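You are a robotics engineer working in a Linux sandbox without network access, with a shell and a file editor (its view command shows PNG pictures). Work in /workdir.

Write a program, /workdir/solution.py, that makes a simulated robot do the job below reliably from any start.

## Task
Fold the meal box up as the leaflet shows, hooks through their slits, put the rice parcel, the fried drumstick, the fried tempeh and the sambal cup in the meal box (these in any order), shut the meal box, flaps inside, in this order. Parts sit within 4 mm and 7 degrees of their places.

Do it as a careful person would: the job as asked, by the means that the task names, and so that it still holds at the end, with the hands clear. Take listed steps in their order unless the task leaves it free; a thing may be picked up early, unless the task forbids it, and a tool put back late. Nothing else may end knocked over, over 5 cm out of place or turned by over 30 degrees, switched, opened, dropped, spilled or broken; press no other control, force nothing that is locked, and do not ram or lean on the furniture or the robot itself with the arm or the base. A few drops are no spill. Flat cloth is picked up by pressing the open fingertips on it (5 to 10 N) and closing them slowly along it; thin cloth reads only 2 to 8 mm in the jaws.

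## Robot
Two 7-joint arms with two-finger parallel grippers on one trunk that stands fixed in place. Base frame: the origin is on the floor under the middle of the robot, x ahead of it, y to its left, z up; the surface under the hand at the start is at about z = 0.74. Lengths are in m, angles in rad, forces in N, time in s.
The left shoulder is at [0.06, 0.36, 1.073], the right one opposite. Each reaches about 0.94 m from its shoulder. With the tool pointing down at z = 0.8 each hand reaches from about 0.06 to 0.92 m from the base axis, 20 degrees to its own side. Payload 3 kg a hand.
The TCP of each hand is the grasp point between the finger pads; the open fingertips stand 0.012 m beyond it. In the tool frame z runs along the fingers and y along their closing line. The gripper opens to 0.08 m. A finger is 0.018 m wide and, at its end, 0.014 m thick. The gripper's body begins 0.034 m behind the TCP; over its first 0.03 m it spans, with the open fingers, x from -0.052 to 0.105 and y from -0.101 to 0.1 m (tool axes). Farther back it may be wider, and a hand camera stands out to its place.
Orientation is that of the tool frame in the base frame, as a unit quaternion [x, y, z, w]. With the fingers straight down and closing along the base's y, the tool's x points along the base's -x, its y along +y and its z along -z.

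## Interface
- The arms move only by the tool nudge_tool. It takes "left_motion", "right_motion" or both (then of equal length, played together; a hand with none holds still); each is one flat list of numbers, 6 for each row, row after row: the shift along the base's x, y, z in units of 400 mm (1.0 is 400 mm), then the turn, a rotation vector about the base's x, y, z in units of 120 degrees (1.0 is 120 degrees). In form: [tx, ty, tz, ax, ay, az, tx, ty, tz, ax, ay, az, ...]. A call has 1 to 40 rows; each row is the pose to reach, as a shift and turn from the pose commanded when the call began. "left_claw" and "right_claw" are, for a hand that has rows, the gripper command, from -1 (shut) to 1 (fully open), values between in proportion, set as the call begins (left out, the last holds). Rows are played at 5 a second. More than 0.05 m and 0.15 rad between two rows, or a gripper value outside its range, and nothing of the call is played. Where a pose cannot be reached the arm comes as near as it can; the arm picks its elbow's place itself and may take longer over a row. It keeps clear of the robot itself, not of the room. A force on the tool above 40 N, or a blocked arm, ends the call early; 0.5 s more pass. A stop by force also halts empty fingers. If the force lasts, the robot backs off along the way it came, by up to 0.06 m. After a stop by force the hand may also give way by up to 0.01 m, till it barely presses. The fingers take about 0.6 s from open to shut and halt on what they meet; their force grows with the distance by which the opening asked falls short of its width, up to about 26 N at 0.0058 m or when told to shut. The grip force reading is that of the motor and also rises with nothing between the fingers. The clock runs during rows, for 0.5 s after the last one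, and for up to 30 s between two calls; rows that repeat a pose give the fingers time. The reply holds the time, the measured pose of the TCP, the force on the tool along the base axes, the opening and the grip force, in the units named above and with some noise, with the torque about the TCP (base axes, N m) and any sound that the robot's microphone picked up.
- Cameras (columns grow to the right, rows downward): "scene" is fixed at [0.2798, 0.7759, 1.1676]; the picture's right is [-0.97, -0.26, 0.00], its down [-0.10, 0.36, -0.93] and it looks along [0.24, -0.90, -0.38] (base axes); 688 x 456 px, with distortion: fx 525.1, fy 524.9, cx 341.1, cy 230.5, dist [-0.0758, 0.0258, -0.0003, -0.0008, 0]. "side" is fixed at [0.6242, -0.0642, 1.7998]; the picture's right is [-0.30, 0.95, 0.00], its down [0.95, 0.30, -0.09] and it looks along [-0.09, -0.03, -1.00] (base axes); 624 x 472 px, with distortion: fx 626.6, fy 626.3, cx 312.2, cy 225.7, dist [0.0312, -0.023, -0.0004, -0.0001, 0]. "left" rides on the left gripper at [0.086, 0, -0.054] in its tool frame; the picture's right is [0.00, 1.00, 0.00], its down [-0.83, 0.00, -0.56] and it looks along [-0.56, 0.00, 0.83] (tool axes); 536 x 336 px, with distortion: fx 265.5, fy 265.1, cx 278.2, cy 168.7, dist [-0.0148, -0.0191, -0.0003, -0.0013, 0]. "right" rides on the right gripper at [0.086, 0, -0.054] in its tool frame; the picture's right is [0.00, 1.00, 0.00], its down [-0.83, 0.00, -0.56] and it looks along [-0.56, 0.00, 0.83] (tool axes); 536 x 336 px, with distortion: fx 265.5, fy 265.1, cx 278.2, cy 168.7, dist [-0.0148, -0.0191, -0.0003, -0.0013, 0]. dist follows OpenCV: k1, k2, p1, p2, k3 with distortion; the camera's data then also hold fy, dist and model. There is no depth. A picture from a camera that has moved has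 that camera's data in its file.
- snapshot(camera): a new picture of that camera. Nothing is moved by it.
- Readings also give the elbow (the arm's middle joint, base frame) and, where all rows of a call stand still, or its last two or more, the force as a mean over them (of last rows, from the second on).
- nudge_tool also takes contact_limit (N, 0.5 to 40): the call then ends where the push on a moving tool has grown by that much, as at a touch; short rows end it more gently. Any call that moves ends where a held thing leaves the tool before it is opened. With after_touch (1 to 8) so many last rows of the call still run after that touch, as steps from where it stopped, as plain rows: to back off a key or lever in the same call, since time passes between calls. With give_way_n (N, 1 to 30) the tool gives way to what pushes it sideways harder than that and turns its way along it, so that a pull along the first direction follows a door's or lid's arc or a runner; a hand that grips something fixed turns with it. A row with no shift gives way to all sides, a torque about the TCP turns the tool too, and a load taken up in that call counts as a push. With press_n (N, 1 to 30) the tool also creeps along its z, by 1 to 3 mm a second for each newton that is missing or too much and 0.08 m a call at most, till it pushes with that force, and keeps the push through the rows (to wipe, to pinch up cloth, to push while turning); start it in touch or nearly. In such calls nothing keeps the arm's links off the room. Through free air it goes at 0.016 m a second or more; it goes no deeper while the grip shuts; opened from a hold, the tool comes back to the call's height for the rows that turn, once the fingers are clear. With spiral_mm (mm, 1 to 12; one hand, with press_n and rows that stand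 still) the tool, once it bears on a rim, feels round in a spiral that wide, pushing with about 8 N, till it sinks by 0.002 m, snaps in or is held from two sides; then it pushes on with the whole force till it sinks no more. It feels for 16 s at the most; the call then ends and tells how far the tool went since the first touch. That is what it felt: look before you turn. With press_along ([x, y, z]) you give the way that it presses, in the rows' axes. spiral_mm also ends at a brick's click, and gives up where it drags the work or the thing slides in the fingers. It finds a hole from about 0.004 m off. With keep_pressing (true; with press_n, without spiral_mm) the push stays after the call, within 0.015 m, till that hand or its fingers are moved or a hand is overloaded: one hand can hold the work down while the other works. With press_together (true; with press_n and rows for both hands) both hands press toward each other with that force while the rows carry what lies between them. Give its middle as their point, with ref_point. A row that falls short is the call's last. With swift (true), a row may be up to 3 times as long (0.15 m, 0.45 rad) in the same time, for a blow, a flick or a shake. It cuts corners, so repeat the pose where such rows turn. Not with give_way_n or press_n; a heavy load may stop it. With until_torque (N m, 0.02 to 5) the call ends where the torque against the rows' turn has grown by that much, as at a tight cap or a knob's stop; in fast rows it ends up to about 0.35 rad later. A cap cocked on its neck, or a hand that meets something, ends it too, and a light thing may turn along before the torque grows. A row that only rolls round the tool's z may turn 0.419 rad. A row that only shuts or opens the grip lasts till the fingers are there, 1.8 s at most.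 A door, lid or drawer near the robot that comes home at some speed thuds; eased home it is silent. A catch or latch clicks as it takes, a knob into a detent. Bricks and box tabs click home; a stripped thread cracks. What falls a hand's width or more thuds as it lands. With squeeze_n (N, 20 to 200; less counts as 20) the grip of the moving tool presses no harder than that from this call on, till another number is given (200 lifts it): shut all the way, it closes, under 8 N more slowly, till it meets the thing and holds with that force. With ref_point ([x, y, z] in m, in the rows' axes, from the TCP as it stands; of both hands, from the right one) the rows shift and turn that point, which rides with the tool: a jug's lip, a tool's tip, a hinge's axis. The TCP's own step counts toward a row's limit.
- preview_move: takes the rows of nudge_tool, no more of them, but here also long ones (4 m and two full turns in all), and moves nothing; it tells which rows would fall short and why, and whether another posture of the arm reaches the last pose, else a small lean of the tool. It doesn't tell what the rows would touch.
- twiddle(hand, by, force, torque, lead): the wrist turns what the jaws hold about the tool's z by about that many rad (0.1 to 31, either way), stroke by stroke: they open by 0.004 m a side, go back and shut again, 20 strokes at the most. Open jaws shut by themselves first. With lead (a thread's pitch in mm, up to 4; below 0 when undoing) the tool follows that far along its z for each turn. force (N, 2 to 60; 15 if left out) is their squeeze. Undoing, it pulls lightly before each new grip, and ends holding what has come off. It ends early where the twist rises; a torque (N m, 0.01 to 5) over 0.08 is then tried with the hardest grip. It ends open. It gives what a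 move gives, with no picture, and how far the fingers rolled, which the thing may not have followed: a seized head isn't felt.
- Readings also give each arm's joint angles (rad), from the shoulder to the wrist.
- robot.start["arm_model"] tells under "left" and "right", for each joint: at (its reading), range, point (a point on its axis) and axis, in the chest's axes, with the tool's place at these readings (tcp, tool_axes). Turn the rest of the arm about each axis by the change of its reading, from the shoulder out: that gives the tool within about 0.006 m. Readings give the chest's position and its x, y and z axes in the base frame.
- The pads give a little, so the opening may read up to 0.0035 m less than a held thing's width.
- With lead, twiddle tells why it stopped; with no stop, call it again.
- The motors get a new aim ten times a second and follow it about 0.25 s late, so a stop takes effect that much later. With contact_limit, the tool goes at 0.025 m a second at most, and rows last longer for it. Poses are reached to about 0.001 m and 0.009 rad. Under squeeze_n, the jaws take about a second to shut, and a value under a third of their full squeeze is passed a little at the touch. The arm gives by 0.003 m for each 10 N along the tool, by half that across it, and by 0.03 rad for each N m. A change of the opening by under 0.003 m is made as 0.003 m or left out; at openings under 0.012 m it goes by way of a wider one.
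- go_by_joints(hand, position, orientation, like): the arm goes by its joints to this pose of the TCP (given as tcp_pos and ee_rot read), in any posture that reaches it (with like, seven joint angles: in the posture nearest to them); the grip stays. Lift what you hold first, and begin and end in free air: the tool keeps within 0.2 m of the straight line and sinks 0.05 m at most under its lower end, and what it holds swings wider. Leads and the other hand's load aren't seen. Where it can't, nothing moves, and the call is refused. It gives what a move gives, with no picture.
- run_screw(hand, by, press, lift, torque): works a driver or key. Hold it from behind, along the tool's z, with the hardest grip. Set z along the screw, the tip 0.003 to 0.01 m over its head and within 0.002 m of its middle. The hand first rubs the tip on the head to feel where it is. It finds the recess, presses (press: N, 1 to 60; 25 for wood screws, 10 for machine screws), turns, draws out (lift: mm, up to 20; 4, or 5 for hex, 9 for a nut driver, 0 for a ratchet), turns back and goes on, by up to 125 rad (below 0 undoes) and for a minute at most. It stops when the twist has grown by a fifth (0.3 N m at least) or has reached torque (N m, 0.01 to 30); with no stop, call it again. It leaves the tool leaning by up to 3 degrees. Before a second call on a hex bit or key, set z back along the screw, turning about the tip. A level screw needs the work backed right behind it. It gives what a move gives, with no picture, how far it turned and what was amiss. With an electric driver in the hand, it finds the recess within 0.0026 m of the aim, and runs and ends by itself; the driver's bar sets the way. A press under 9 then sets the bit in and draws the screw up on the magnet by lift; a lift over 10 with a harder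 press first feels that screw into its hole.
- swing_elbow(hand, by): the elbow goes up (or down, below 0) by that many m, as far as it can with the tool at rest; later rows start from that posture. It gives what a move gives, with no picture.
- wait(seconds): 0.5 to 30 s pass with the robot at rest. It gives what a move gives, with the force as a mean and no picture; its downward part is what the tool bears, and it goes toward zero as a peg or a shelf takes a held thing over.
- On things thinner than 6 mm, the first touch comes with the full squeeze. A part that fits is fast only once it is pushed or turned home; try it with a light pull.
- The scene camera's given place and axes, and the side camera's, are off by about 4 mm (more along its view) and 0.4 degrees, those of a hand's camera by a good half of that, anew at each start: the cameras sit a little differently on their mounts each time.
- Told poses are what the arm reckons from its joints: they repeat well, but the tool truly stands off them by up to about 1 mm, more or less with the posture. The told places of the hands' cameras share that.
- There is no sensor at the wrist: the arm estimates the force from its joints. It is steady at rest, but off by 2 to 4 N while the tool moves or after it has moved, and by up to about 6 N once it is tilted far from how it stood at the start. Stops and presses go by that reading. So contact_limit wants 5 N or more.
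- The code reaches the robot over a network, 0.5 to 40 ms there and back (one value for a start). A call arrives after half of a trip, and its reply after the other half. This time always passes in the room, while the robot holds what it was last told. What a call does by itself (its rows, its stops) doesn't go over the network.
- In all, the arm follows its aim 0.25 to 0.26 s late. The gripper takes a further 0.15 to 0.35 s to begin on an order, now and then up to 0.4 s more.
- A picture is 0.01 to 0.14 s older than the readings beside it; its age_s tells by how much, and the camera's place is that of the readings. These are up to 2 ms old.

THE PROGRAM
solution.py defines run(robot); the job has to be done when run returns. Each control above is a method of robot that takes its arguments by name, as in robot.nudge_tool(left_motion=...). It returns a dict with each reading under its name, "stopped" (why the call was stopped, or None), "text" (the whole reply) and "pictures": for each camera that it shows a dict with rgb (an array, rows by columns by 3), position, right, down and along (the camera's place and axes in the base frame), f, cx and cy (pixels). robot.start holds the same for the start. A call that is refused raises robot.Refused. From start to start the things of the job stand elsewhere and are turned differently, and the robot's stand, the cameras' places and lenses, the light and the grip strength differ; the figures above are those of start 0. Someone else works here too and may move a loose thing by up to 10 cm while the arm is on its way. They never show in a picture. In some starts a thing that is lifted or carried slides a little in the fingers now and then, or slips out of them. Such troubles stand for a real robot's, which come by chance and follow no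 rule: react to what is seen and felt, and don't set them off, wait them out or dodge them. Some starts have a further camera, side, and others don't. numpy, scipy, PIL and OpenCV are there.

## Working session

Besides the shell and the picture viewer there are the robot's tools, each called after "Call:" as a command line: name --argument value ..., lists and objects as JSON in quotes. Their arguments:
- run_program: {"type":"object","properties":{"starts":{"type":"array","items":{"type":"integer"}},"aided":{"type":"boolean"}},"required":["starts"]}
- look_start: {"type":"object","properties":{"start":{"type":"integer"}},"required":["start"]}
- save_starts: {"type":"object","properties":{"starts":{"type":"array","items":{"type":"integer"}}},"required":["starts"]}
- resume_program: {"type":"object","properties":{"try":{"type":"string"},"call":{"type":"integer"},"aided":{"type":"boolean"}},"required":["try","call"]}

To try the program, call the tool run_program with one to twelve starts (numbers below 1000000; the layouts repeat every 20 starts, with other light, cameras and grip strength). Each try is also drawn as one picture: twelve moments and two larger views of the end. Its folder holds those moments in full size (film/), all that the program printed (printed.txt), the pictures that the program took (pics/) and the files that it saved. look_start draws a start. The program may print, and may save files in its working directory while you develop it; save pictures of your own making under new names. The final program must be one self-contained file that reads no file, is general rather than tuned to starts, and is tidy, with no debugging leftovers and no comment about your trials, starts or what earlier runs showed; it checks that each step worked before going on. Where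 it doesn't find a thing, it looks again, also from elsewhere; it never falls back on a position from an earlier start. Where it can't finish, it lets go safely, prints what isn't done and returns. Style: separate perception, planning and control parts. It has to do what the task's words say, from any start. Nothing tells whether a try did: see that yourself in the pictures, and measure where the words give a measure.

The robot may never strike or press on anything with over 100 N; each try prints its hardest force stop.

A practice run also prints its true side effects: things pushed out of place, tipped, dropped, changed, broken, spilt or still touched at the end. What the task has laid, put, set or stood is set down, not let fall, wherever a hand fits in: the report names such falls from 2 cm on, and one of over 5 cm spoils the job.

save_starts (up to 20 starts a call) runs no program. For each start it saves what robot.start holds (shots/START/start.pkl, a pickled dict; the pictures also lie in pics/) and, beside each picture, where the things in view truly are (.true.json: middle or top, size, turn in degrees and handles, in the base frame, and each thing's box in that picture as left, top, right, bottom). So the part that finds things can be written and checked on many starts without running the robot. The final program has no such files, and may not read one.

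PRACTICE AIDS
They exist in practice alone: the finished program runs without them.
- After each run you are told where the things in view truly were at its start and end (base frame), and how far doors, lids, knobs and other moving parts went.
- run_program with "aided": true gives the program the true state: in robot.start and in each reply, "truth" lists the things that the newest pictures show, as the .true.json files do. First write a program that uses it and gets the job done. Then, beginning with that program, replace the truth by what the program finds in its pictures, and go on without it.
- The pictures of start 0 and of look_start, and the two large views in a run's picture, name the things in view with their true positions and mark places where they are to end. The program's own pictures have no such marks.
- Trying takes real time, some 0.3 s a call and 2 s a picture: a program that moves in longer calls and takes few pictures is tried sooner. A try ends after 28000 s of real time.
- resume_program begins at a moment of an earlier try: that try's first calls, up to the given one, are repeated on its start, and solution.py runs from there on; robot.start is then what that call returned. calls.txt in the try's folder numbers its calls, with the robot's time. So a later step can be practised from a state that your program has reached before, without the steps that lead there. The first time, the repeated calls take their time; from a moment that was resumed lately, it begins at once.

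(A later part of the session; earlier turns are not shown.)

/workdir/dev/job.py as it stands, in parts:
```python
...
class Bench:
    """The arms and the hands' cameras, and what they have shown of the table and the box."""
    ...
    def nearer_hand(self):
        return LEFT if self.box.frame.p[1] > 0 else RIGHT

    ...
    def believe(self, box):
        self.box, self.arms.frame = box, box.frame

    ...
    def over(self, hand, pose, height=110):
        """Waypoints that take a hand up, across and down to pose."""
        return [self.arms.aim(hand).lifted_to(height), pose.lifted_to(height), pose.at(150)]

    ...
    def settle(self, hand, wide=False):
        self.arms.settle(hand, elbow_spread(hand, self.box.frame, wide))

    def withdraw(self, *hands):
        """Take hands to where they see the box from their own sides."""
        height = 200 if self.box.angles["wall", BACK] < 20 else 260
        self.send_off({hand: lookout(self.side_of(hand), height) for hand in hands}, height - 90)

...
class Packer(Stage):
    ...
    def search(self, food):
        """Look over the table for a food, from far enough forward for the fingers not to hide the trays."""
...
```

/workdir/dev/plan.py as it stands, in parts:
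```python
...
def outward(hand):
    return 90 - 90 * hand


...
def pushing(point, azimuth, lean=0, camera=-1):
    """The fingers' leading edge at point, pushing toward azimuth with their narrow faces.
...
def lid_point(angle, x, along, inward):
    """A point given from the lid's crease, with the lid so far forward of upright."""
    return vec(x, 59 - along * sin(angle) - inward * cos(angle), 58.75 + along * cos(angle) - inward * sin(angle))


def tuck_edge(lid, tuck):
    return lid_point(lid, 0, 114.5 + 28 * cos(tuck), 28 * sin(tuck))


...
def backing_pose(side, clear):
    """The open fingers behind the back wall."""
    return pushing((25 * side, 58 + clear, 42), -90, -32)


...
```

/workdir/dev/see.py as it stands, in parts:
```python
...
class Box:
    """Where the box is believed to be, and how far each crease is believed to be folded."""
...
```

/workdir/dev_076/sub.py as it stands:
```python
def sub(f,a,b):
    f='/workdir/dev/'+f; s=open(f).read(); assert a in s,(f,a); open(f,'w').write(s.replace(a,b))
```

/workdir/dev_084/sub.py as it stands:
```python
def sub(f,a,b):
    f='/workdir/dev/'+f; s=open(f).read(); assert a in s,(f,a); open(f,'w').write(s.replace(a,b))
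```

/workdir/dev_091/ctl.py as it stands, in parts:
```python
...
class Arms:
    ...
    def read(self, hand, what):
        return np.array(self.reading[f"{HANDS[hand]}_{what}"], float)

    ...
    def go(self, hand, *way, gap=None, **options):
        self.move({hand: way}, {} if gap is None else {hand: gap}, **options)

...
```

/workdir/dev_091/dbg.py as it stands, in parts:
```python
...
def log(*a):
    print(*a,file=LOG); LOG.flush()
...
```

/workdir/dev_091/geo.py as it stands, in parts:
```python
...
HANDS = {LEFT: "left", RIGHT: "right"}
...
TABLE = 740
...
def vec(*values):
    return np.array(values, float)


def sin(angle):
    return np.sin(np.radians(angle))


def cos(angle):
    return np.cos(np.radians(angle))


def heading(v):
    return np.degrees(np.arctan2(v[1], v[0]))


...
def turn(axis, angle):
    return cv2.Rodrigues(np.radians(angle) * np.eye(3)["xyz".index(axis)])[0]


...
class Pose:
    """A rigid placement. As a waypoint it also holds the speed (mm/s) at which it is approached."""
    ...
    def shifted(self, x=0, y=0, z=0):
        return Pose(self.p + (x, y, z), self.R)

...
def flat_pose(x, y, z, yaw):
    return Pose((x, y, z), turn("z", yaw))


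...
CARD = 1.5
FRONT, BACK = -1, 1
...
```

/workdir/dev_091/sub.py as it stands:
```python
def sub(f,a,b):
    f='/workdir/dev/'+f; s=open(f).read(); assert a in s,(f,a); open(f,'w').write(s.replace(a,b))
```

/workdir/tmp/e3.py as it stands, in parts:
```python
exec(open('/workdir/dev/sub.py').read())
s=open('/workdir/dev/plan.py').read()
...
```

```bash
cd /workdir
cat > dev/x25.py <<'E'
def tp(side,gap,lid,y,z,height=0,x=26,lean=8):
    under_lid = (vec(0, y, z) - lid_point(lid, 0, 0, -CARD / 2)) @ (0, -cos(lid), -sin(lid))
    roll = turn("x", lid - 90 + np.degrees(np.arcsin(under_lid / np.hypot(gap, height))) + heading((gap, height)))
    return Pose((x * side, y, z), roll) @ pushing((0, gap / 2, -height), outward(side), lean, 1)
def run(robot):
    B=Bench(robot); A=B.arms; first=True
    for X,Y in ((438,-3),(537,-147),(543,-1),(543,1),(440,55),(440,-140)):
        B.believe(Box(flat_pose(X,Y,TABLE+25,-90),dict(B.box.angles)|{('wall',BACK):90}))
        h=-B.nearer_hand()
        B.withdraw(*HANDS); B.settle(-h,wide=True)
        e=tuck_edge(62,27)+(0,4-30,2+7); home=tp(-h,56,62,e[1],e[2],10)
        A.go(h,*B.over(h,home,225),gap=56)
        for name,b in (('cur',pushing((25*h,58.5,42),-90,-32)),('z46',pushing((25*h,58.5,46),-90,-32)),('p35',pushing((25*h,58.5,42),-90,-35)),('x32',pushing((32*h,58.5,42),-90,-32)),
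                       ('roll6',Pose((25*h,58.5,42),turn('y',6*h))@pushing((0,0,0),-90,-32))):
            try:
                if name=='cur': A.go(-h,b.shifted(190*h,14,130),b.shifted(150*h,14,40),b.shifted(y=14),gap=80)
                A.go(-h,b)
            except Setback as s: log(X,Y,name,s); continue
            out=[]
            for sn,lid,a,d,kw in (('cur',62,27,(0,4,2),{}),('old',62,23,(0,2,0),{}),('l64',64,27,(0,4,2),{}),('x30',62,27,(0,4,2),dict(x=30)),('lean12',62,27,(0,4,2),dict(lean=12))):
                e=tuck_edge(lid,a)+d; rows=[]; o=A.commanded[h]
                for dy in np.arange(-14,34,2):
                    P=A.frame@tp(-h,56,lid,e[1],e[2],10,**kw).shifted(y=dy)
                    rows+=list((P.p-o.p)/400)+list(Rotation.from_matrix(P.R@o.R.T).as_rotvec()/np.radians(120))
                t=robot.preview_move(**{HANDS[h]+'_motion':[float(v) for v in rows]})['text']
                if first: log(t[:700]); first=False
                m=re.search(r'rows? (\d+)',t); out.append(f"{sn}:{-14+2*(int(m[1])-1) if m else None}")
            log(X,Y,h,name,' '.join(out))
        A.go(-h,b.shifted(y=14),b.shifted(150*h,14,40),b.shifted(190*h,14,130))
E
python3 dev/mk.py x25.py
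```

```text
(no output)
```

Call:
run_program --starts '[2]' --aided true

```text
start 2: the program ran to its end; ended at 126 s after 221 calls; force stops 0; side effects: none; picture: runs/098_start2/film.png
truly, at the start (base frame, m): meal box middle [0.573, -0.093, 0.741], turned -97.0 degrees; rice parcel middle [0.581, -0.472, 0.76], turned 44.0 degrees; meal box inside top [0.573, -0.093, 0.741], turned -97.0 degrees; fried drumstick middle [0.711, 0.249, 0.759], turned 64.0 degrees; fried tempeh middle [0.797, 0.216, 0.753], turned 50.0 degrees; sambal cup middle [0.652, -0.536, 0.757], turned 48.0 degrees; meal box back right hook middle [0.632, -0.237, 0.741], turned to 0.0 degrees (shut 90.0, open 0.0); meal box right wall middle [0.558, -0.21, 0.741], turned to 0.0 degrees (shut 90.0, open 0.0); meal box back right corner tab middle [0.644, -0.212, 0.741], turned to 0.0 degrees (shut 90.0, open 0.0); pink tray middle [0.611, -0.499, 0.746], turned 48.0 degrees; meal box front right hook middle [0.481, -0.218, 0.741], turned to 0.0 degrees (shut 90.0, open 0.0); meal box left wall middle [0.588, 0.023, 0.741], turned to 0.0 degrees (shut 90.0, open 0.0); meal box front left hook middle [0.515, 0.051, 0.741], turned to 0.0 degrees (shut 90.0, open 0.0); meal box back left hook middle [0.666, 0.031, 0.741], turned to 0.0 degrees (shut 90.0, open 0.0); meal box front left corner tab middle [0.503, 0.026, 0.741], turned to 0.0 degrees (shut 90.0, open 0.0); meal box front right corner tab middle [0.475, -0.19, 0.741], turned to 0.0 degrees (shut 90.0, open 0.0)
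truly, at the end (base frame, m): meal box middle [0.573, -0.093, 0.741], turned -97.0 degrees; rice parcel middle [0.581, -0.472, 0.76], turned 44.0 degrees; meal box inside top [0.573, -0.093, 0.741], turned -97.0 degrees; fried drumstick middle [0.711, 0.249, 0.759], turned 64.0 degrees; fried tempeh middle [0.797, 0.216, 0.753], turned 50.0 degrees; sambal cup middle [0.652, -0.536, 0.757], turned 48.0 degrees; meal box front wall middle [0.487, -0.082, 0.741], turned to -0.0 degrees (shut 90.0, open 0.0); meal box front right corner tab middle [0.475, -0.19, 0.741], turned to 0.0 degrees (shut 90.0, open 0.0); meal box front right hook middle [0.481, -0.218, 0.741], turned to 0.0 degrees (shut 90.0, open 0.0); meal box front left corner tab middle [0.503, 0.026, 0.741], turned to 0.0 degrees (shut 90.0, open 0.0); meal box right wall middle [0.558, -0.21, 0.741], turned to 0.0 degrees (shut 90.0, open 0.0); meal box back right hook middle [0.632, -0.237, 0.741], turned to 0.0 degrees (shut 90.0, open 0.0); pink tray middle [0.611, -0.499, 0.746], turned 48.0 degrees; meal box front left hook middle [0.515, 0.051, 0.741], turned to 0.0 degrees (shut 90.0, open 0.0); meal box back right corner tab middle [0.644, -0.212, 0.741], turned to 0.0 degrees (shut 90.0, open 0.0); meal box left wall middle [0.588, 0.023, 0.741], turned to 0.0 degrees (shut 90.0, open 0.0)
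truly, parts that move: meal box back right hook turns from 90 (shut) to 0 (open) degrees: 0 at the start, 0 to 0 on the way, 0 at the end; meal box right wall turns from 90 (shut) to 0 (open) degrees: 0 at the start, 0 to 0 on the way, 0 at the end; meal box back right corner tab turns from 90 (shut) to 0 (open) degrees: 0 at the start, 0 to 0 on the way, 0 at the end; meal box front right hook turns from 90 (shut) to 0 (open) degrees: 0 at the start, 0 to 0 on the way, 0 at the end; meal box left wall turns from 90 (shut) to 0 (open) degrees: 0 at the start, 0 to 0 on the way, 0 at the end; meal box front left hook turns from 90 (shut) to 0 (open) degrees: 0 at the start, 0 to 0 on the way, 0 at the end; meal box back left hook turns from 90 (shut) to 0 (open) degrees: 0 at the start, 0 to 0 on the way, 0 at the end; meal box front left corner tab turns from 90 (shut) to 0 (open) degrees: 0 at the start, 0 to 0 on the way, 0 at the end
```

```bash
cd /workdir; cut -c1-400 runs/098_start2/log.txt
```

```text
left hand would fall short: row 10, 11, 12, 13, 14, 15, 16, 17, 18, 19, 20, 21, 22, 23, 24 (row 10: the arm would meet the other arm; short by 0.004 m and 0.0 rad; no clear posture reaches the last pose from here; it does with the tool turned by [-0.262, 0.0, 0.035] rad about the base axes)
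438 -3 1 cur cur:4 old:4 l64:12 x30:4 lean12:4
438 -3 1 z46 cur:12 old:12 l64:22 x30:14 lean12:14
438 -3 1 p35 cur:14 old:14 l64:22 x30:14 lean12:16
438 -3 1 x32 cur:6 old:4 l64:12 x30:6 lean12:10
438 -3 1 roll6 cur:14 old:14 l64:22 x30:18 lean12:None
537 -147 1 cur cur:4 old:6 l64:12 x30:4 lean12:4
537 -147 1 z46 cur:12 old:12 l64:20 x30:14 lean12:12
537 -147 1 p35 cur:16 old:16 l64:22 x30:16 lean12:14
537 -147 1 x32 cur:4 old:6 l64:12 x30:4 lean12:6
537 -147 1 roll6 cur:14 old:14 l64:22 x30:18 lean12:28
543 -1 1 cur cur:6 old:6 l64:14 x30:6 lean12:8
543 -1 1 z46 cur:14 old:16 l64:22 x30:16 lean12:16
543 -1 1 p35 cur:18 old:18 l64:24 x30:18 lean12:18
543 -1 1 x32 cur:8 old:8 l64:14 x30:8 lean12:18
543 -1 1 roll6 cur:24 old:24 l64:32 x30:32 lean12:None
543 1 -1 cur cur:6 old:6 l64:12 x30:6 lean12:4
543 1 -1 z46 cur:12 old:14 l64:20 x30:14 lean12:12
543 1 -1 p35 cur:16 old:16 l64:22 x30:16 lean12:16
543 1 -1 x32 cur:6 old:6 l64:12 x30:6 lean12:6
543 1 -1 roll6 cur:14 old:14 l64:22 x30:18 lean12:28
440 55 -1 cur cur:4 old:4 l64:12 x30:4 lean12:4
440 55 -1 z46 cur:12 old:12 l64:20 x30:12 lean12:14
440 55 -1 p35 cur:14 old:14 l64:20 x30:14 lean12:14
440 55 -1 x32 cur:4 old:4 l64:12 x30:6 lean12:8
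440 55 -1 roll6 cur:14 old:14 l64:22 x30:18 lean12:None
440 -140 1 cur cur:4 old:4 l64:10 x30:4 lean12:2
440 -140 1 z46 cur:12 old:12 l64:20 x30:12 lean12:12
440 -140 1 p35 cur:12 old:14 l64:20 x30:14 lean12:12
440 -140 1 x32 cur:4 old:4 l64:12 x30:4 lean12:4
440 -140 1 roll6 cur:14 old:14 l64:20 x30:16 lean12:22
```

```bash
cd /workdir
python3 - <<'E'
exec(open('dev/sub.py').read())
sub('plan.py','''    """The open fingers behind the back wall."""
    return pushing((25 * side, 58 + clear, 42), -90, -32)''','''    """The open fingers behind the back wall, with the wrist leaning away from the hand that shuts the lid."""
    return Pose((25 * side, 58 + clear, 46), turn("y", 4 * side)) @ pushing((0, 0, 0), -90, -32)''')
E
for s in 342 350; do L=$(grep -n "stopped" runs/097_start$s/log.txt | head -1 | cut -d: -f1); sed -n "$((L-4)),$((L+7))p" runs/097_start$s/log.txt | cut -c1-260; echo; done;  grep -n "RETRY" -B9 -A3 runs/097_start357/log.txt | grep -v "four corners" | cut -c1-220 | tail -32
```

```text
met 23.1 341.2 l[ 2.6 -0.  -0.7] F[ 6.  2. -0.] | [-1. -0.  1.] 0 t0 BRH=90.4 RWG=-3.3
top 345.6 l[ 0.1 -0.  -0. ] F[-0.  0.  2.] | [-1. -0.  1.] 0 t0 LID=-4.6 RWG=75
LOOK34 349.7 l [556.8   1.1] 89.8 a0.82 err[0.1 0.2] -0.2 RWG=36/35
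== 12 bend the back left tab 349.7
   !! stopped in row 5 (left hand): the force on the tool passed its limit at 40 N (the readings are from after the stop); the commanded pose is now the mea
SETBACK a move was stopped in row 5 (left hand): the force on the tool passed its limit at 40 N (the readings are from after the stop); the commanded pose is now the measured one
LOOK36 372.5 lr [556.7  -0. ] 89.7 a0.82 err[-0.   0.3] -0.3 BRT=3/0
LOOK38 379.6 lr [557.2   0.3] 89.8 a0.82 err[ 0.3 -0.2] -0.2 BRT=-1/0
== 12 bend the back left tab RETRY 379.6
LOOK39 388.4 l [557.1   1.6] 89.8 a0.81 err[0.6 0.9] -0.2 
caught up 0.4 aim 0.4 du -0.2 395.8 l[ 3.8  0.2 -0.2] F[8. 1. 2.] | [-1. -1.  1.] 0 t0 BRH=148.6 LID=-0.8 RWG=35.1
prised 398.6 l[ 1.2 -0.2  0.3] F[4. 1. 4.] | [-1. -1.  1.] 0 t0 BRH=100.4 BRT=51.1

top 233.2 r[-0.2 -0.   0.4] F[-4.  0.  2.] | [ 0. -0.  1.] -0 t0 LID=-2.7 LWG=71.4 RWG=2
LOOK25 237.4 r [563.9 -72.8] 89.3 a0.70 err[-0.8  0.1] 0.0 LWG=36/33
== 8 bend the back right tab 237.4
caught up 0.5 aim 0.5 du -2.3 244.0 r[-1.7 -0.4 -0.2] F[-8.  1.  1.] | [ 1. -0.  1.] -0 t0 BLH=144.4 LID=0.4 LWG=33.2
   !! stopped in row 5 (right hand): the force on the tool passed its limit at 40 N (the readings are from after the stop); the commanded pose is now the me
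SETBACK a move was stopped in row 5 (right hand): the force on the tool passed its limit at 40 N (the readings are from after the stop); the commanded pose is now the measured one
LOOK27 263.9 lr [564.2 -72.3] 89.1 a0.79 err[-0.3 -0.2] -0.2 BLT=6/1
LOOK29 270.9 lr [564. -72.] 89.2 a0.79 err[0. 0.] -0.1 BLT=1/1
== 8 bend the back right tab RETRY 270.9
LOOK30 279.7 r [564.6 -72.6] 89.3 a0.71 err[-0.6  0.4] 0.0 
caught up 0.6 aim 0.6 du -1.9 287.0 r[-2.1  0.1 -0.1] F[-9.  0.  1.] | [ 1. -0.  1.] -0 t0 BLH=146.8
prised 289.5 r[-1.1 -0.5  1.1] F[-3.  0.  4.] | [ 1. -0.  1.] -0 t0 BLH=100.9 BLT=50.3

41-loose 230.1 r[-0.4  0.3  0.7] F[2. 0. 0.] | [1. 1. 1.] 0 t0 BLH=90 BLT=21.2
42-tab 233.4 r[0.1 0.1 0.4] F[-1. -1.  2.] | [1. 1. 1.] 0 t0 BLT=124.2
43-LOOK23 239.1 r [560.9  -2.9] 85.8 a0.72 err[-0.9  0. ] -0.2 BLT=60/62
44-== 9 fold the front left hook 239.1
45-LOOK24 251.0 l [559.9  -1.6] 85.9 a0.77 err[0.3 0.2] -0.1 
46-caught up 0.6 aim 0.6 du -0.4 257.9 l[ 3.6 -0.8  0.9] F[7. 1. 1.] | [-0. -1.  1.] 0 t0 BLT=61.7 FLH=89.9
47-caught up 0.6 aim -0.2 du -0.4 260.3 l[ 3.6 -0.4  0.6] F[8. 1. 1.] | [-0. -1.  1.] 0 t0 FRH=0.8
48-hook 264.6 l[ 0.1 -0.   0.4] F[-1. -0. -0.] | [-0. -2.  1.] 0 t0 FRH=1.6
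49-LOOK25 270.3 l [560.9  -1.7] 85.7 a0.77 err[0.2 1.1] -0.3 FRH=1/2
50:== 9 fold the front left hook RETRY 270.3
51-caught up 0.4 aim 0.4 du -0.2 276.6 l[ 3.8 -1.5  0.3] F[7. 1. 2.] | [-0. -1.  1.] 0 t0 FRH=-0.1
52-hook 280.8 l[-0.2 -0.7  1.1] F[ 0. -1.  2.] | [-0. -1.  1.] 0 t0 FRH=172
53-LOOK26 284.3 l [561.3  -1.4] 85.7 a0.77 err[0.6 0.7] -0.3 FRH=88/91
```

```bash
cd /workdir; sed -n 330,480p dev/job.py
```

```text
    def fold_hook(self, hand, end):
        """Roll a hook right over onto its tab, so that it springs back to square."""
        name = "hook", hand, end
        crease = Crease(name, 76 * end, 18)
        self.hold(-hand, 0, wide=True)
        self.bench.doubts = {name: (0, 50)}
        if self.angle(name) < 25:
            self.feel_card(hand, crease)
        else:
            self.arms.go(hand, *self.bench.over(hand, crease.edge(16, 4), 40), gap=0)
        shift = (self.catch_edge(hand, crease) or crease.length) - crease.length
        rise = self.rise[hand]
        way = [crease.edge(8 * cos(a) + shift, 8 * sin(a) + rise).at(10) for a in (15, 30, 45, 60)]
        way += [crease.edge(8 * cos(a) + shift, 8 * sin(a) + rise + 1, 18 * (180 - a) / 120).at(12)
                for a in (75, 90, 105, 120, 135, 150, 160, 168, 176)]
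        self.arms.go(hand, *way, way[-1], way[-1])
        st(self.arms, 'hook', hand)  #DEV
        self.arms.go(hand, crease.edge(-6, 25, 0).at(60))
        self.bench.expect({name: 90})
        self.bench.inspect(hand)

    def crease_wing(self, hand):
        """Start the fold of a wing of the lid, which hangs over the table's edge."""
        name = "wing", hand
        self.hold(-hand, 56, wide=True)
        crease = wing_crease(self.bench.table, self.bench.box.frame, hand)
        self.bench.doubts = {name: (0, 60)}
        self.arms.go(hand, *self.bench.over(hand, crease.edge(34, -10), 40), crease.edge(20.5, -10).at(12), gap=0)
        met = (self.arms.pose(hand).p - crease.edge(0, -10).p) @ crease.frame.R[:, 0]
        radius = met - 4.5
        st(self.arms, f'met {met:.1f}', hand)  #DEV
        self.arms.go(hand, *[crease.edge(radius * cos(a) + 2.3, radius * sin(a) - 10).at(12) for a in steps(0, 72, 8)])
        st(self.arms, 'top', hand)  #DEV
        self.arms.go(hand, crease.edge(32, 11).at(60))
        self.bench.expect({name: 34})
        self.bench.inspect(hand)

    def bend_back_tab(self, hand):
        """Loosen the tab by its hook, then raise it by its corner, so as not to bend the hook open."""
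        name = "tab", hand, BACK
        by_hook, crease = Crease(name, 88), Crease(name, 106)
        self.hold(-hand, 56, wide=True)
        self.bench.doubts = {name: (0, 75)}
        if self.angle(name) < 15:
            self.feel_card(hand, crease, 20)
            self.prise(hand, by_hook, 52, relief=2.7, lean=16)
            self.arms.go(hand, by_hook.edge(46, 28).at(60))
            st(self.arms, 'loose', hand)  #DEV
        else:
            self.arms.go(hand, *self.bench.over(hand, crease.edge(46, 5), 40), gap=0)
        self.arms.go(hand, *crease.sweep(88), *[crease.on_face(30, a).at(60) for a in (100, 112, 120, 125)])
        st(self.arms, 'tab', hand)  #DEV
        self.arms.go(hand, *[crease.on_face(30, a) for a in (110, 90, 70, 55)], crease.edge(42, 42).at(100))
        self.bench.expect({name: 62})
        self.bench.inspect(hand)

    def lock_corner(self):
        """Bring a corner's tab round the side wall till its hook clicks through the slit."""
        hand, end = self.open_corners()[0]
        first = (-hand, end) in self.open_corners()
        if self.angle(("wall", BACK)) > 75:
            self.squeeze_corner()
        elif end == FRONT and not self.angle("floor"):
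            self.lock_front_corner(hand, first)
        else:
            self.lock_tipped_corner(self.bench.nearer_hand())

    def press_home(self, hand, end, way):
        """Push a tab well past the click of its hook, as a hook that has only just caught works loose."""
        self.arms.clicks = 0
        self.arms.go(hand, *way)
        st(self.arms, 'pressed', hand, -hand)  #DEV
        if self.arms.clicks:
            self.bench.expect({("wall", end): 90, ("tab", hand, end): 90})

    def lock_front_corner(self, hand, first):
        self.hold(-hand, 56)
        self.bench.doubts = {("wall", FRONT): (0, 95), ("tab", hand, FRONT): (0, 90)}
        slack = -1.6 if first else 3
        if first:
            self.arms.go(hand, Pose((120 * hand, -110, 130), hand_axes(90)))
            if self.angle(("wall", FRONT)) < 12:
                self.loosen_wall(hand, Crease(("wall", FRONT), 40 * hand, 0, 1))
            crease = Crease(("wall", FRONT), 87.3 * hand, -10, 1)
            self.arms.go(hand, crease.edge(62, 36).at(60), *crease.sweep(88), gap=60)
        else:
            self.arms.go(hand, *self.bench.over(hand, corner_pose(hand, 0, slack).shifted(y=-12)), gap=60)
        approach = [corner_pose(hand, a, slack).at(40) for a in (0, 15, 30, 45, 60, 70, 78, 84, 90)]
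        self.press_home(hand, FRONT, approach + [corner_pose(hand, 90, slack, 5).at(10)])
        self.arms.go(hand, approach[-1], approach[-1].shifted(15 * hand, -15).at(50))
        st(self.arms, 'off')  #DEV
        self.bench.inspect(*HANDS)

    def tip(self, hand, last):
        """Roll the gripped box on from where it is, and ease it down on the table."""
        first = min(range(92), key=lambda a: np.linalg.norm(tipping_pose(hand, a).R - self.arms.aim(hand).R))
        way = [tipping_pose(hand, a).at(60 if abs(last - a) > 5 else 12) for a in steps(first, last, 5)]
        self.arms.go(hand, *way, carrying=True, contact_limit=20)
        if self.arms.reading["stopped"]:
            raise Setback("the box has slid in the fingers")

    def lies_square(self, hand):
        """Whether the box has followed the other hand all the way, as a hook that misses its slit gets bent."""
        views, doubts = [self.bench.view(hand)], {"floor": (60, 95)}
        seen = locate_box(views, self.bench.box.folded({"floor": 90, ("wall", BACK): 0}), doubts, reach=40, swing=9)
        log('SQUARE', seen and (round(seen.angles['floor'], 1), round(agreement(views, seen), 2), self.arms.frame.inverse().apply(seen.frame.p)), TR.get('box', {}).get('tilt'), TR.get('BW', {}).get('now'))  #DEV
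        print(repr(dict(views=VIEWS[-1:], prior=bz(self.bench.box), box=bz(seen), scans=doubts, mounts={h: pz(m) for h, m in self.bench.mounts.items()})), file=LOOKS)  #DEV
        if test_fault(self, hand, 'refuse', 'drop'): return False  #DEV
        propped = np.linalg.norm(self.arms.pose(-hand).p - self.arms.aim(-hand).p) > 5
        return seen and seen.angles["floor"] > 88 and not propped

    def lock_tipped_corner(self, hand):
        """Roll the box onto its back wall with the other hand, and press the tab home while it lies so."""
        grip, rolled = tipping_pose(-hand, 0), self.angle("floor")
        near = tipping_pose(-hand, rolled, 35)
        self.bench.withdraw(*HANDS)
        self.bench.doubts = {"floor": (0, 95), ("wall", BACK): (0, 95), ("tab", hand, BACK): (35, 90), "lid": (-5, 5)}
        self.bench.settle(-hand, wide=True)
        self.arms.go(-hand, near.lifted_to(130 + rolled), near, tipping_pose(-hand, rolled).at(50), gap=30)
        self.arms.pinch(-hand)
        self.bench.believe(Box(tipping_place(self.bench.table, self.bench.box.frame), self.bench.box.angles))
        with suppress(Setback):
            self.tip(-hand, 91)
            st(self.arms, 'tipped', -hand)  #DEV
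            if self.lies_square(hand):
                self.arms.go(hand, *self.bench.over(hand, tipped_tab_pose(hand, -35)), gap=80)
                self.press_home(hand, BACK, [tipped_tab_pose(hand, 0).at(30), tipped_tab_pose(hand, 4).at(10)])
        self.arms.go(hand, self.arms.aim(hand).shifted(35 * hand).at(100), lookout(hand))
        test_fault(self, hand, 'drop2')  #DEV
        self.arms.pinch(-hand)
        self.tip(-hand, 0)
        self.bench.expect({"floor": 0})
        self.arms.go(-hand, gap=20)
        self.arms.go(-hand, grip.shifted(z=35).at(100), grip.shifted(-80 * hand, z=60), lookout(-hand))
        self.bench.inspect(*HANDS)

    def square_wall(self, hand):
        """Pinch a side wall and a tab together, as a wall that leans in leaves no room for the lid's wing."""
        grip = side_grip_pose(hand, -42)
        way = [grip.shifted(80 * hand, z=100), grip.shifted(z=30)]
        self.arms.go(hand, *way, grip.at(60), gap=20)
        self.arms.pinch(hand)
        self.arms.go(hand, gap=20)
        self.arms.go(hand, *reversed(way))
        self.bench.inspect(*HANDS)
        st(self.arms, 'squared ' + ' '.join(f"{k}={TR[k]['now']}" for k in ('RW', 'LW', 'FRT', 'FLT', 'BRT', 'BLT') if k in TR))  #DEV
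        self.squared[hand] = not self.open_corners()
        if not self.squared[hand]:
            self.squeeze_corner()
```

```bash
cd /workdir; python3 dev/mk.py; timeout 300 python3 dev/ksim.py 2 9 15 19 12 2>&1 | tail -20 | cut -c1-200; python3 dev/fake.py 10 2>&1 | tail -3; python3 dev/fin.py; cp solution.py sol_099.py; rm -rf dev_099; cp -r dev dev_099; wc solution.py; grep -n "DEV\|trace_\|log(" solution.py | head
```

```text
L2 e440 at [555.   0.] slides 2 t693
L9 e340 at [470.   0.] slides 1 t662
L15 e440 at [ 540. -150.] slides 2 t701
    13 arms -2.00 (23, 4, 3) t342
L19 e390 at [515. -15.] slides 2 t702
L12 e440 at [555.  50.] slides 1 t648
The meal box is folded, filled and shut.
calls 337 pics 122 time 772.5
unused [] 1881 lines
 1880 10626 90896 solution.py
282:def trace_blank():
298:RIM, CHART = trace_blank()
507:            plan = cv2.GaussianBlur(view.as_map(np.log(view.rgb + 10)), (0, 0), sigmaX=4, sigmaY=0.7)
535:            self.likeness = 0.4 * np.log(view.colours[2] + 0.05) - (view.coloured(*PINK) | view.coloured(*RED))
```

Call:
run_program --starts '[360,361,362,364,366,367,369,371,374,375,378,379]'

```text
start 360: the program ran to its end; ended at 860 s after 519 calls; force stops 0; side effects: none; picture: runs/099_start360/film.png
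truly, at the start (base frame, m): meal box middle [0.578, -0.066, 0.741], turned 86.0 degrees; rice parcel middle [0.56, -0.395, 0.76], turned 132.0 degrees; meal box inside top [0.578, -0.066, 0.741], turned 86.0 degrees; fried drumstick middle [0.51, 0.307, 0.759], turned 94.0 degrees; fried tempeh middle [0.601, 0.321, 0.753], turned 80.0 degrees; sambal cup middle [0.626, -0.327, 0.757], turned 136.0 degrees; meal box back left hook middle [0.493, -0.196, 0.741], turned to 0.0 degrees (shut 90.0, open 0.0); meal box back left corner tab middle [0.486, -0.169, 0.741], turned to 0.0 degrees (shut 90.0, open 0.0); pink tray middle [0.588, -0.366, 0.746], turned 136.0 degrees; meal box left wall middle [0.57, -0.183, 0.741], turned to 0.0 degrees (shut 90.0, open 0.0); meal box left lid wing middle [0.399, -0.15, 0.741], turned to 0.0 degrees (shut 90.0, open 0.0); yellow tray middle [0.536, 0.32, 0.746], turned 86.0 degrees; meal box front left hook middle [0.645, -0.206, 0.741], turned to 0.0 degrees (shut 90.0, open 0.0); meal box front left corner tab middle [0.656, -0.181, 0.741], turned to 0.0 degrees (shut 90.0, open 0.0); meal box back right hook middle [0.511, 0.074, 0.741], turned to 0.0 degrees (shut 90.0, open 0.0); meal box back right corner tab middle [0.5, 0.048, 0.741], turned to 0.0 degrees (shut 90.0, open 0.0)
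truly, at the end (base frame, m): meal box middle [0.442, 0.002, 0.741], turned -90.0 degrees; rice parcel middle [0.459, -0.047, 0.757], turned 79.0 degrees; meal box inside top [0.442, 0.002, 0.741], turned -90.0 degrees; fried drumstick middle [0.442, 0.056, 0.756], turned 79.0 degrees; fried tempeh middle [0.471, 0.003, 0.75], turned 179.0 degrees; sambal cup middle [0.414, -0.004, 0.754], turned 117.0 degrees; meal box right lid wing middle [0.444, -0.083, 0.789], turned to 92.8 degrees (shut 90.0, open 0.0); meal box left lid wing middle [0.444, 0.088, 0.789], turned to 92.4 degrees (shut 90.0, open 0.0); meal box right wall middle [0.441, -0.086, 0.77], turned to 89.6 degrees (shut 90.0, open 0.0); meal box left wall middle [0.442, 0.09, 0.77], turned to 89.9 degrees (shut 90.0, open 0.0); meal box back right corner tab middle [0.482, -0.088, 0.768], turned to 89.6 degrees (shut 90.0, open 0.0); meal box back left corner tab middle [0.482, 0.092, 0.768], turned to 89.7 degrees (shut 90.0, open 0.0); meal box front right corner tab middle [0.402, -0.088, 0.768], turned to 89.6 degrees (shut 90.0, open 0.0); meal box front left corner tab middle [0.402, 0.092, 0.768], turned to 89.6 degrees (shut 90.0, open 0.0); meal box back right hook middle [0.46, -0.083, 0.759], turned to 89.8 degrees (shut 90.0, open 0.0); meal box front right hook middle [0.423, -0.083, 0.759], turned to 89.5 degrees (shut 90.0, open 0.0)
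truly, parts that move: meal box back left hook turns from 90 (shut) to 0 (open) degrees: 0 at the start, -0.1 to 172 on the way, 90.3 at the end; meal box back left corner tab turns from 90 (shut) to 0 (open) degrees: 0 at the start, -0.2 to 127 on the way, 89.7 at the end; meal box left wall turns from 90 (shut) to 0 (open) degrees: 0 at the start, 0 to 168.4 on the way, 89.9 at the end; meal box left lid wing turns from 90 (shut) to 0 (open) degrees: 0 at the start, 0 to 172 on the way, 92.4 at the end; meal box front left hook turns from 90 (shut) to 0 (open) degrees: 0 at the start, -0.2 to 172 on the way, 90.2 at the end; meal box front left corner tab turns from 90 (shut) to 0 (open) degrees: 0 at the start, -0.2 to 90.7 on the way, 89.6 at the end; meal box back right hook turns from 90 (shut) to 0 (open) degrees: 0 at the start, -0.2 to 172 on the way, 89.8 at the end; meal box back right corner tab turns from 90 (shut) to 0 (open) degrees: 0 at the start, -0.1 to 122.6 on the way, 89.6 at the end
The meal box is folded, filled and shut.

start 361: the program ran to its end; ended at 933 s after 554 calls; force stops 1, the hardest at 40 N; side effects: none; picture: runs/099_start361/film.png
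truly, at the start (base frame, m): meal box middle [0.61, -0.163, 0.741], turned 81.0 degrees; rice parcel middle [0.618, -0.413, 0.76], turned -103.0 degrees; meal box inside top [0.61, -0.163, 0.741], turned 81.0 degrees; fried drumstick middle [0.562, 0.283, 0.759], turned -87.0 degrees; fried tempeh middle [0.471, 0.271, 0.753], turned -101.0 degrees; sambal cup middle [0.524, -0.398, 0.757], turned -99.0 degrees; meal box back right hook middle [0.557, -0.017, 0.741], turned to 0.0 degrees (shut 90.0, open 0.0); meal box back right corner tab middle [0.543, -0.041, 0.741], turned to 0.0 degrees (shut 90.0, open 0.0); meal box right wall middle [0.629, -0.047, 0.741], turned to 0.0 degrees (shut 90.0, open 0.0); meal box back left hook middle [0.513, -0.283, 0.741], turned to 0.0 degrees (shut 90.0, open 0.0); yellow tray middle [0.536, 0.27, 0.746], turned -95.0 degrees; pink tray middle [0.579, -0.406, 0.746], turned -99.0 degrees; meal box back left corner tab middle [0.508, -0.256, 0.741], turned to 0.0 degrees (shut 90.0, open 0.0); meal box left wall middle [0.591, -0.278, 0.741], turned to 0.0 degrees (shut 90.0, open 0.0); meal box front right hook middle [0.707, -0.042, 0.741], turned to 0.0 degrees (shut 90.0, open 0.0); meal box right lid wing middle [0.455, -0.04, 0.741], turned to 0.0 degrees (shut 90.0, open 0.0)
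truly, at the end (base frame, m): meal box middle [0.44, 0.0, 0.741], turned -90.0 degrees; rice parcel middle [0.453, -0.05, 0.757], turned -96.0 degrees; fried drumstick middle [0.443, 0.049, 0.756], turned 69.0 degrees; fried tempeh middle [0.468, 0.0, 0.75], turned 1.0 degrees; sambal cup middle [0.413, -0.006, 0.754], turned -119.0 degrees; meal box left lid wing middle [0.442, 0.085, 0.789], turned to 90.6 degrees (shut 90.0, open 0.0); meal box right lid wing middle [0.442, -0.085, 0.789], turned to 93.2 degrees (shut 90.0, open 0.0); meal box left wall middle [0.44, 0.088, 0.77], turned to 89.6 degrees (shut 90.0, open 0.0); meal box right wall middle [0.44, -0.089, 0.77], turned to 89.6 degrees (shut 90.0, open 0.0); meal box back left corner tab middle [0.48, 0.09, 0.768], turned to 89.6 degrees (shut 90.0, open 0.0); meal box back right corner tab middle [0.48, -0.09, 0.768], turned to 89.6 degrees (shut 90.0, open 0.0); meal box front left corner tab middle [0.4, 0.09, 0.768], turned to 89.5 degrees (shut 90.0, open 0.0); meal box front right corner tab middle [0.4, -0.091, 0.768], turned to 89.6 degrees (shut 90.0, open 0.0); meal box back left hook middle [0.458, 0.085, 0.76], turned to 90.2 degrees (shut 90.0, open 0.0); meal box front left hook middle [0.421, 0.085, 0.759], turned to 90.5 degrees (shut 90.0, open 0.0); meal box front right hook middle [0.422, -0.086, 0.759], turned to 90.4 degrees (shut 90.0, open 0.0)
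truly, parts that move: meal box back right hook turns from 90 (shut) to 0 (open) degrees: 0 at the start, -0.2 to 172 on the way, 89.8 at the end; meal box back right corner tab turns from 90 (shut) to 0 (open) degrees: 0 at the start, -0.2 to 122.7 on the way, 89.6 at the end; meal box right wall turns from 90 (shut) to 0 (open) degrees: 0 at the start, 0 to 167.9 on the way, 89.6 at the end; meal box back left hook turns from 90 (shut) to 0 (open) degrees: 0 at the start, -0.3 to 172 on the way, 90.2 at the end; meal box back left corner tab turns from 90 (shut) to 0 (open) degrees: 0 at the start, -0.2 to 124 on the way, 89.6 at the end; meal box left wall turns from 90 (shut) to 0 (open) degrees: 0 at the start, 0 to 169.5 on the way, 89.6 at the end; meal box front right hook turns from 90 (shut) to 0 (open) degrees: 0 at the start, -0.1 to 172 on the way, 90.4 at the end; meal box right lid wing turns from 90 (shut) to 0 (open) degrees: 0 at the start, 0 to 172 on the way, 93.2 at the end
Setback in trying to fold the back left hook: a move was stopped in row 5 (left hand): the force on the tool passed its limit at 40 N (the readings are from after the stop); the commanded pose is now the measured one
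The meal box is folded, filled and shut.

start 362: the program ran to its end; ended at 915 s after 544 calls; force stops 0; side effects: none; picture: runs/099_start362/film.png
truly, at the start (base frame, m): meal box middle [0.573, -0.093, 0.741], turned -97.0 degrees; rice parcel middle [0.581, -0.472, 0.76], turned 44.0 degrees; meal box inside top [0.573, -0.093, 0.741], turned -97.0 degrees; fried drumstick middle [0.711, 0.249, 0.759], turned 64.0 degrees; fried tempeh middle [0.797, 0.216, 0.753], turned 50.0 degrees; sambal cup middle [0.652, -0.536, 0.757], turned 48.0 degrees; meal box back left hook middle [0.666, 0.031, 0.741], turned to 0.0 degrees (shut 90.0, open 0.0); meal box back left corner tab middle [0.672, 0.004, 0.741], turned to 0.0 degrees (shut 90.0, open 0.0); meal box left wall middle [0.588, 0.023, 0.741], turned to 0.0 degrees (shut 90.0, open 0.0); yellow tray middle [0.74, 0.248, 0.746], turned 56.0 degrees; meal box front left hook middle [0.515, 0.051, 0.741], turned to 0.0 degrees (shut 90.0, open 0.0); meal box left lid wing middle [0.757, -0.021, 0.741], turned to 0.0 degrees (shut 90.0, open 0.0); meal box front left corner tab middle [0.503, 0.026, 0.741], turned to 0.0 degrees (shut 90.0, open 0.0); meal box front right hook middle [0.481, -0.218, 0.741], turned to 0.0 degrees (shut 90.0, open 0.0); meal box front right corner tab middle [0.475, -0.19, 0.741], turned to 0.0 degrees (shut 90.0, open 0.0); meal box back wall middle [0.66, -0.104, 0.741], turned to -0.0 degrees (shut 90.0, open 0.0)
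truly, at the end (base frame, m): meal box middle [0.539, 0.001, 0.741], turned -89.0 degrees; rice parcel middle [0.557, -0.047, 0.757], turned 85.0 degrees; meal box inside top [0.539, 0.001, 0.741], turned -89.0 degrees; fried drumstick middle [0.544, 0.049, 0.756], turned 69.0 degrees; sambal cup middle [0.511, -0.006, 0.754], turned 41.0 degrees; meal box left lid wing middle [0.539, 0.086, 0.789], turned to 92.7 degrees (shut 90.0, open 0.0); meal box right lid wing middle [0.542, -0.084, 0.789], turned to 93.3 degrees (shut 90.0, open 0.0); meal box left wall middle [0.537, 0.089, 0.77], turned to 89.6 degrees (shut 90.0, open 0.0); meal box right wall middle [0.541, -0.087, 0.77], turned to 89.8 degrees (shut 90.0, open 0.0); meal box back left corner tab middle [0.577, 0.092, 0.768], turned to 89.6 degrees (shut 90.0, open 0.0); meal box back right corner tab middle [0.58, -0.089, 0.768], turned to 89.6 degrees (shut 90.0, open 0.0); meal box front right corner tab middle [0.501, -0.09, 0.768], turned to 89.8 degrees (shut 90.0, open 0.0); meal box front left corner tab middle [0.497, 0.091, 0.768], turned to 89.6 degrees (shut 90.0, open 0.0); meal box back left hook middle [0.556, 0.087, 0.759], turned to 89.5 degrees (shut 90.0, open 0.0); meal box front left hook middle [0.519, 0.086, 0.759], turned to 89.4 degrees (shut 90.0, open 0.0); meal box back right hook middle [0.559, -0.084, 0.759], turned to 90.0 degrees (shut 90.0, open 0.0)
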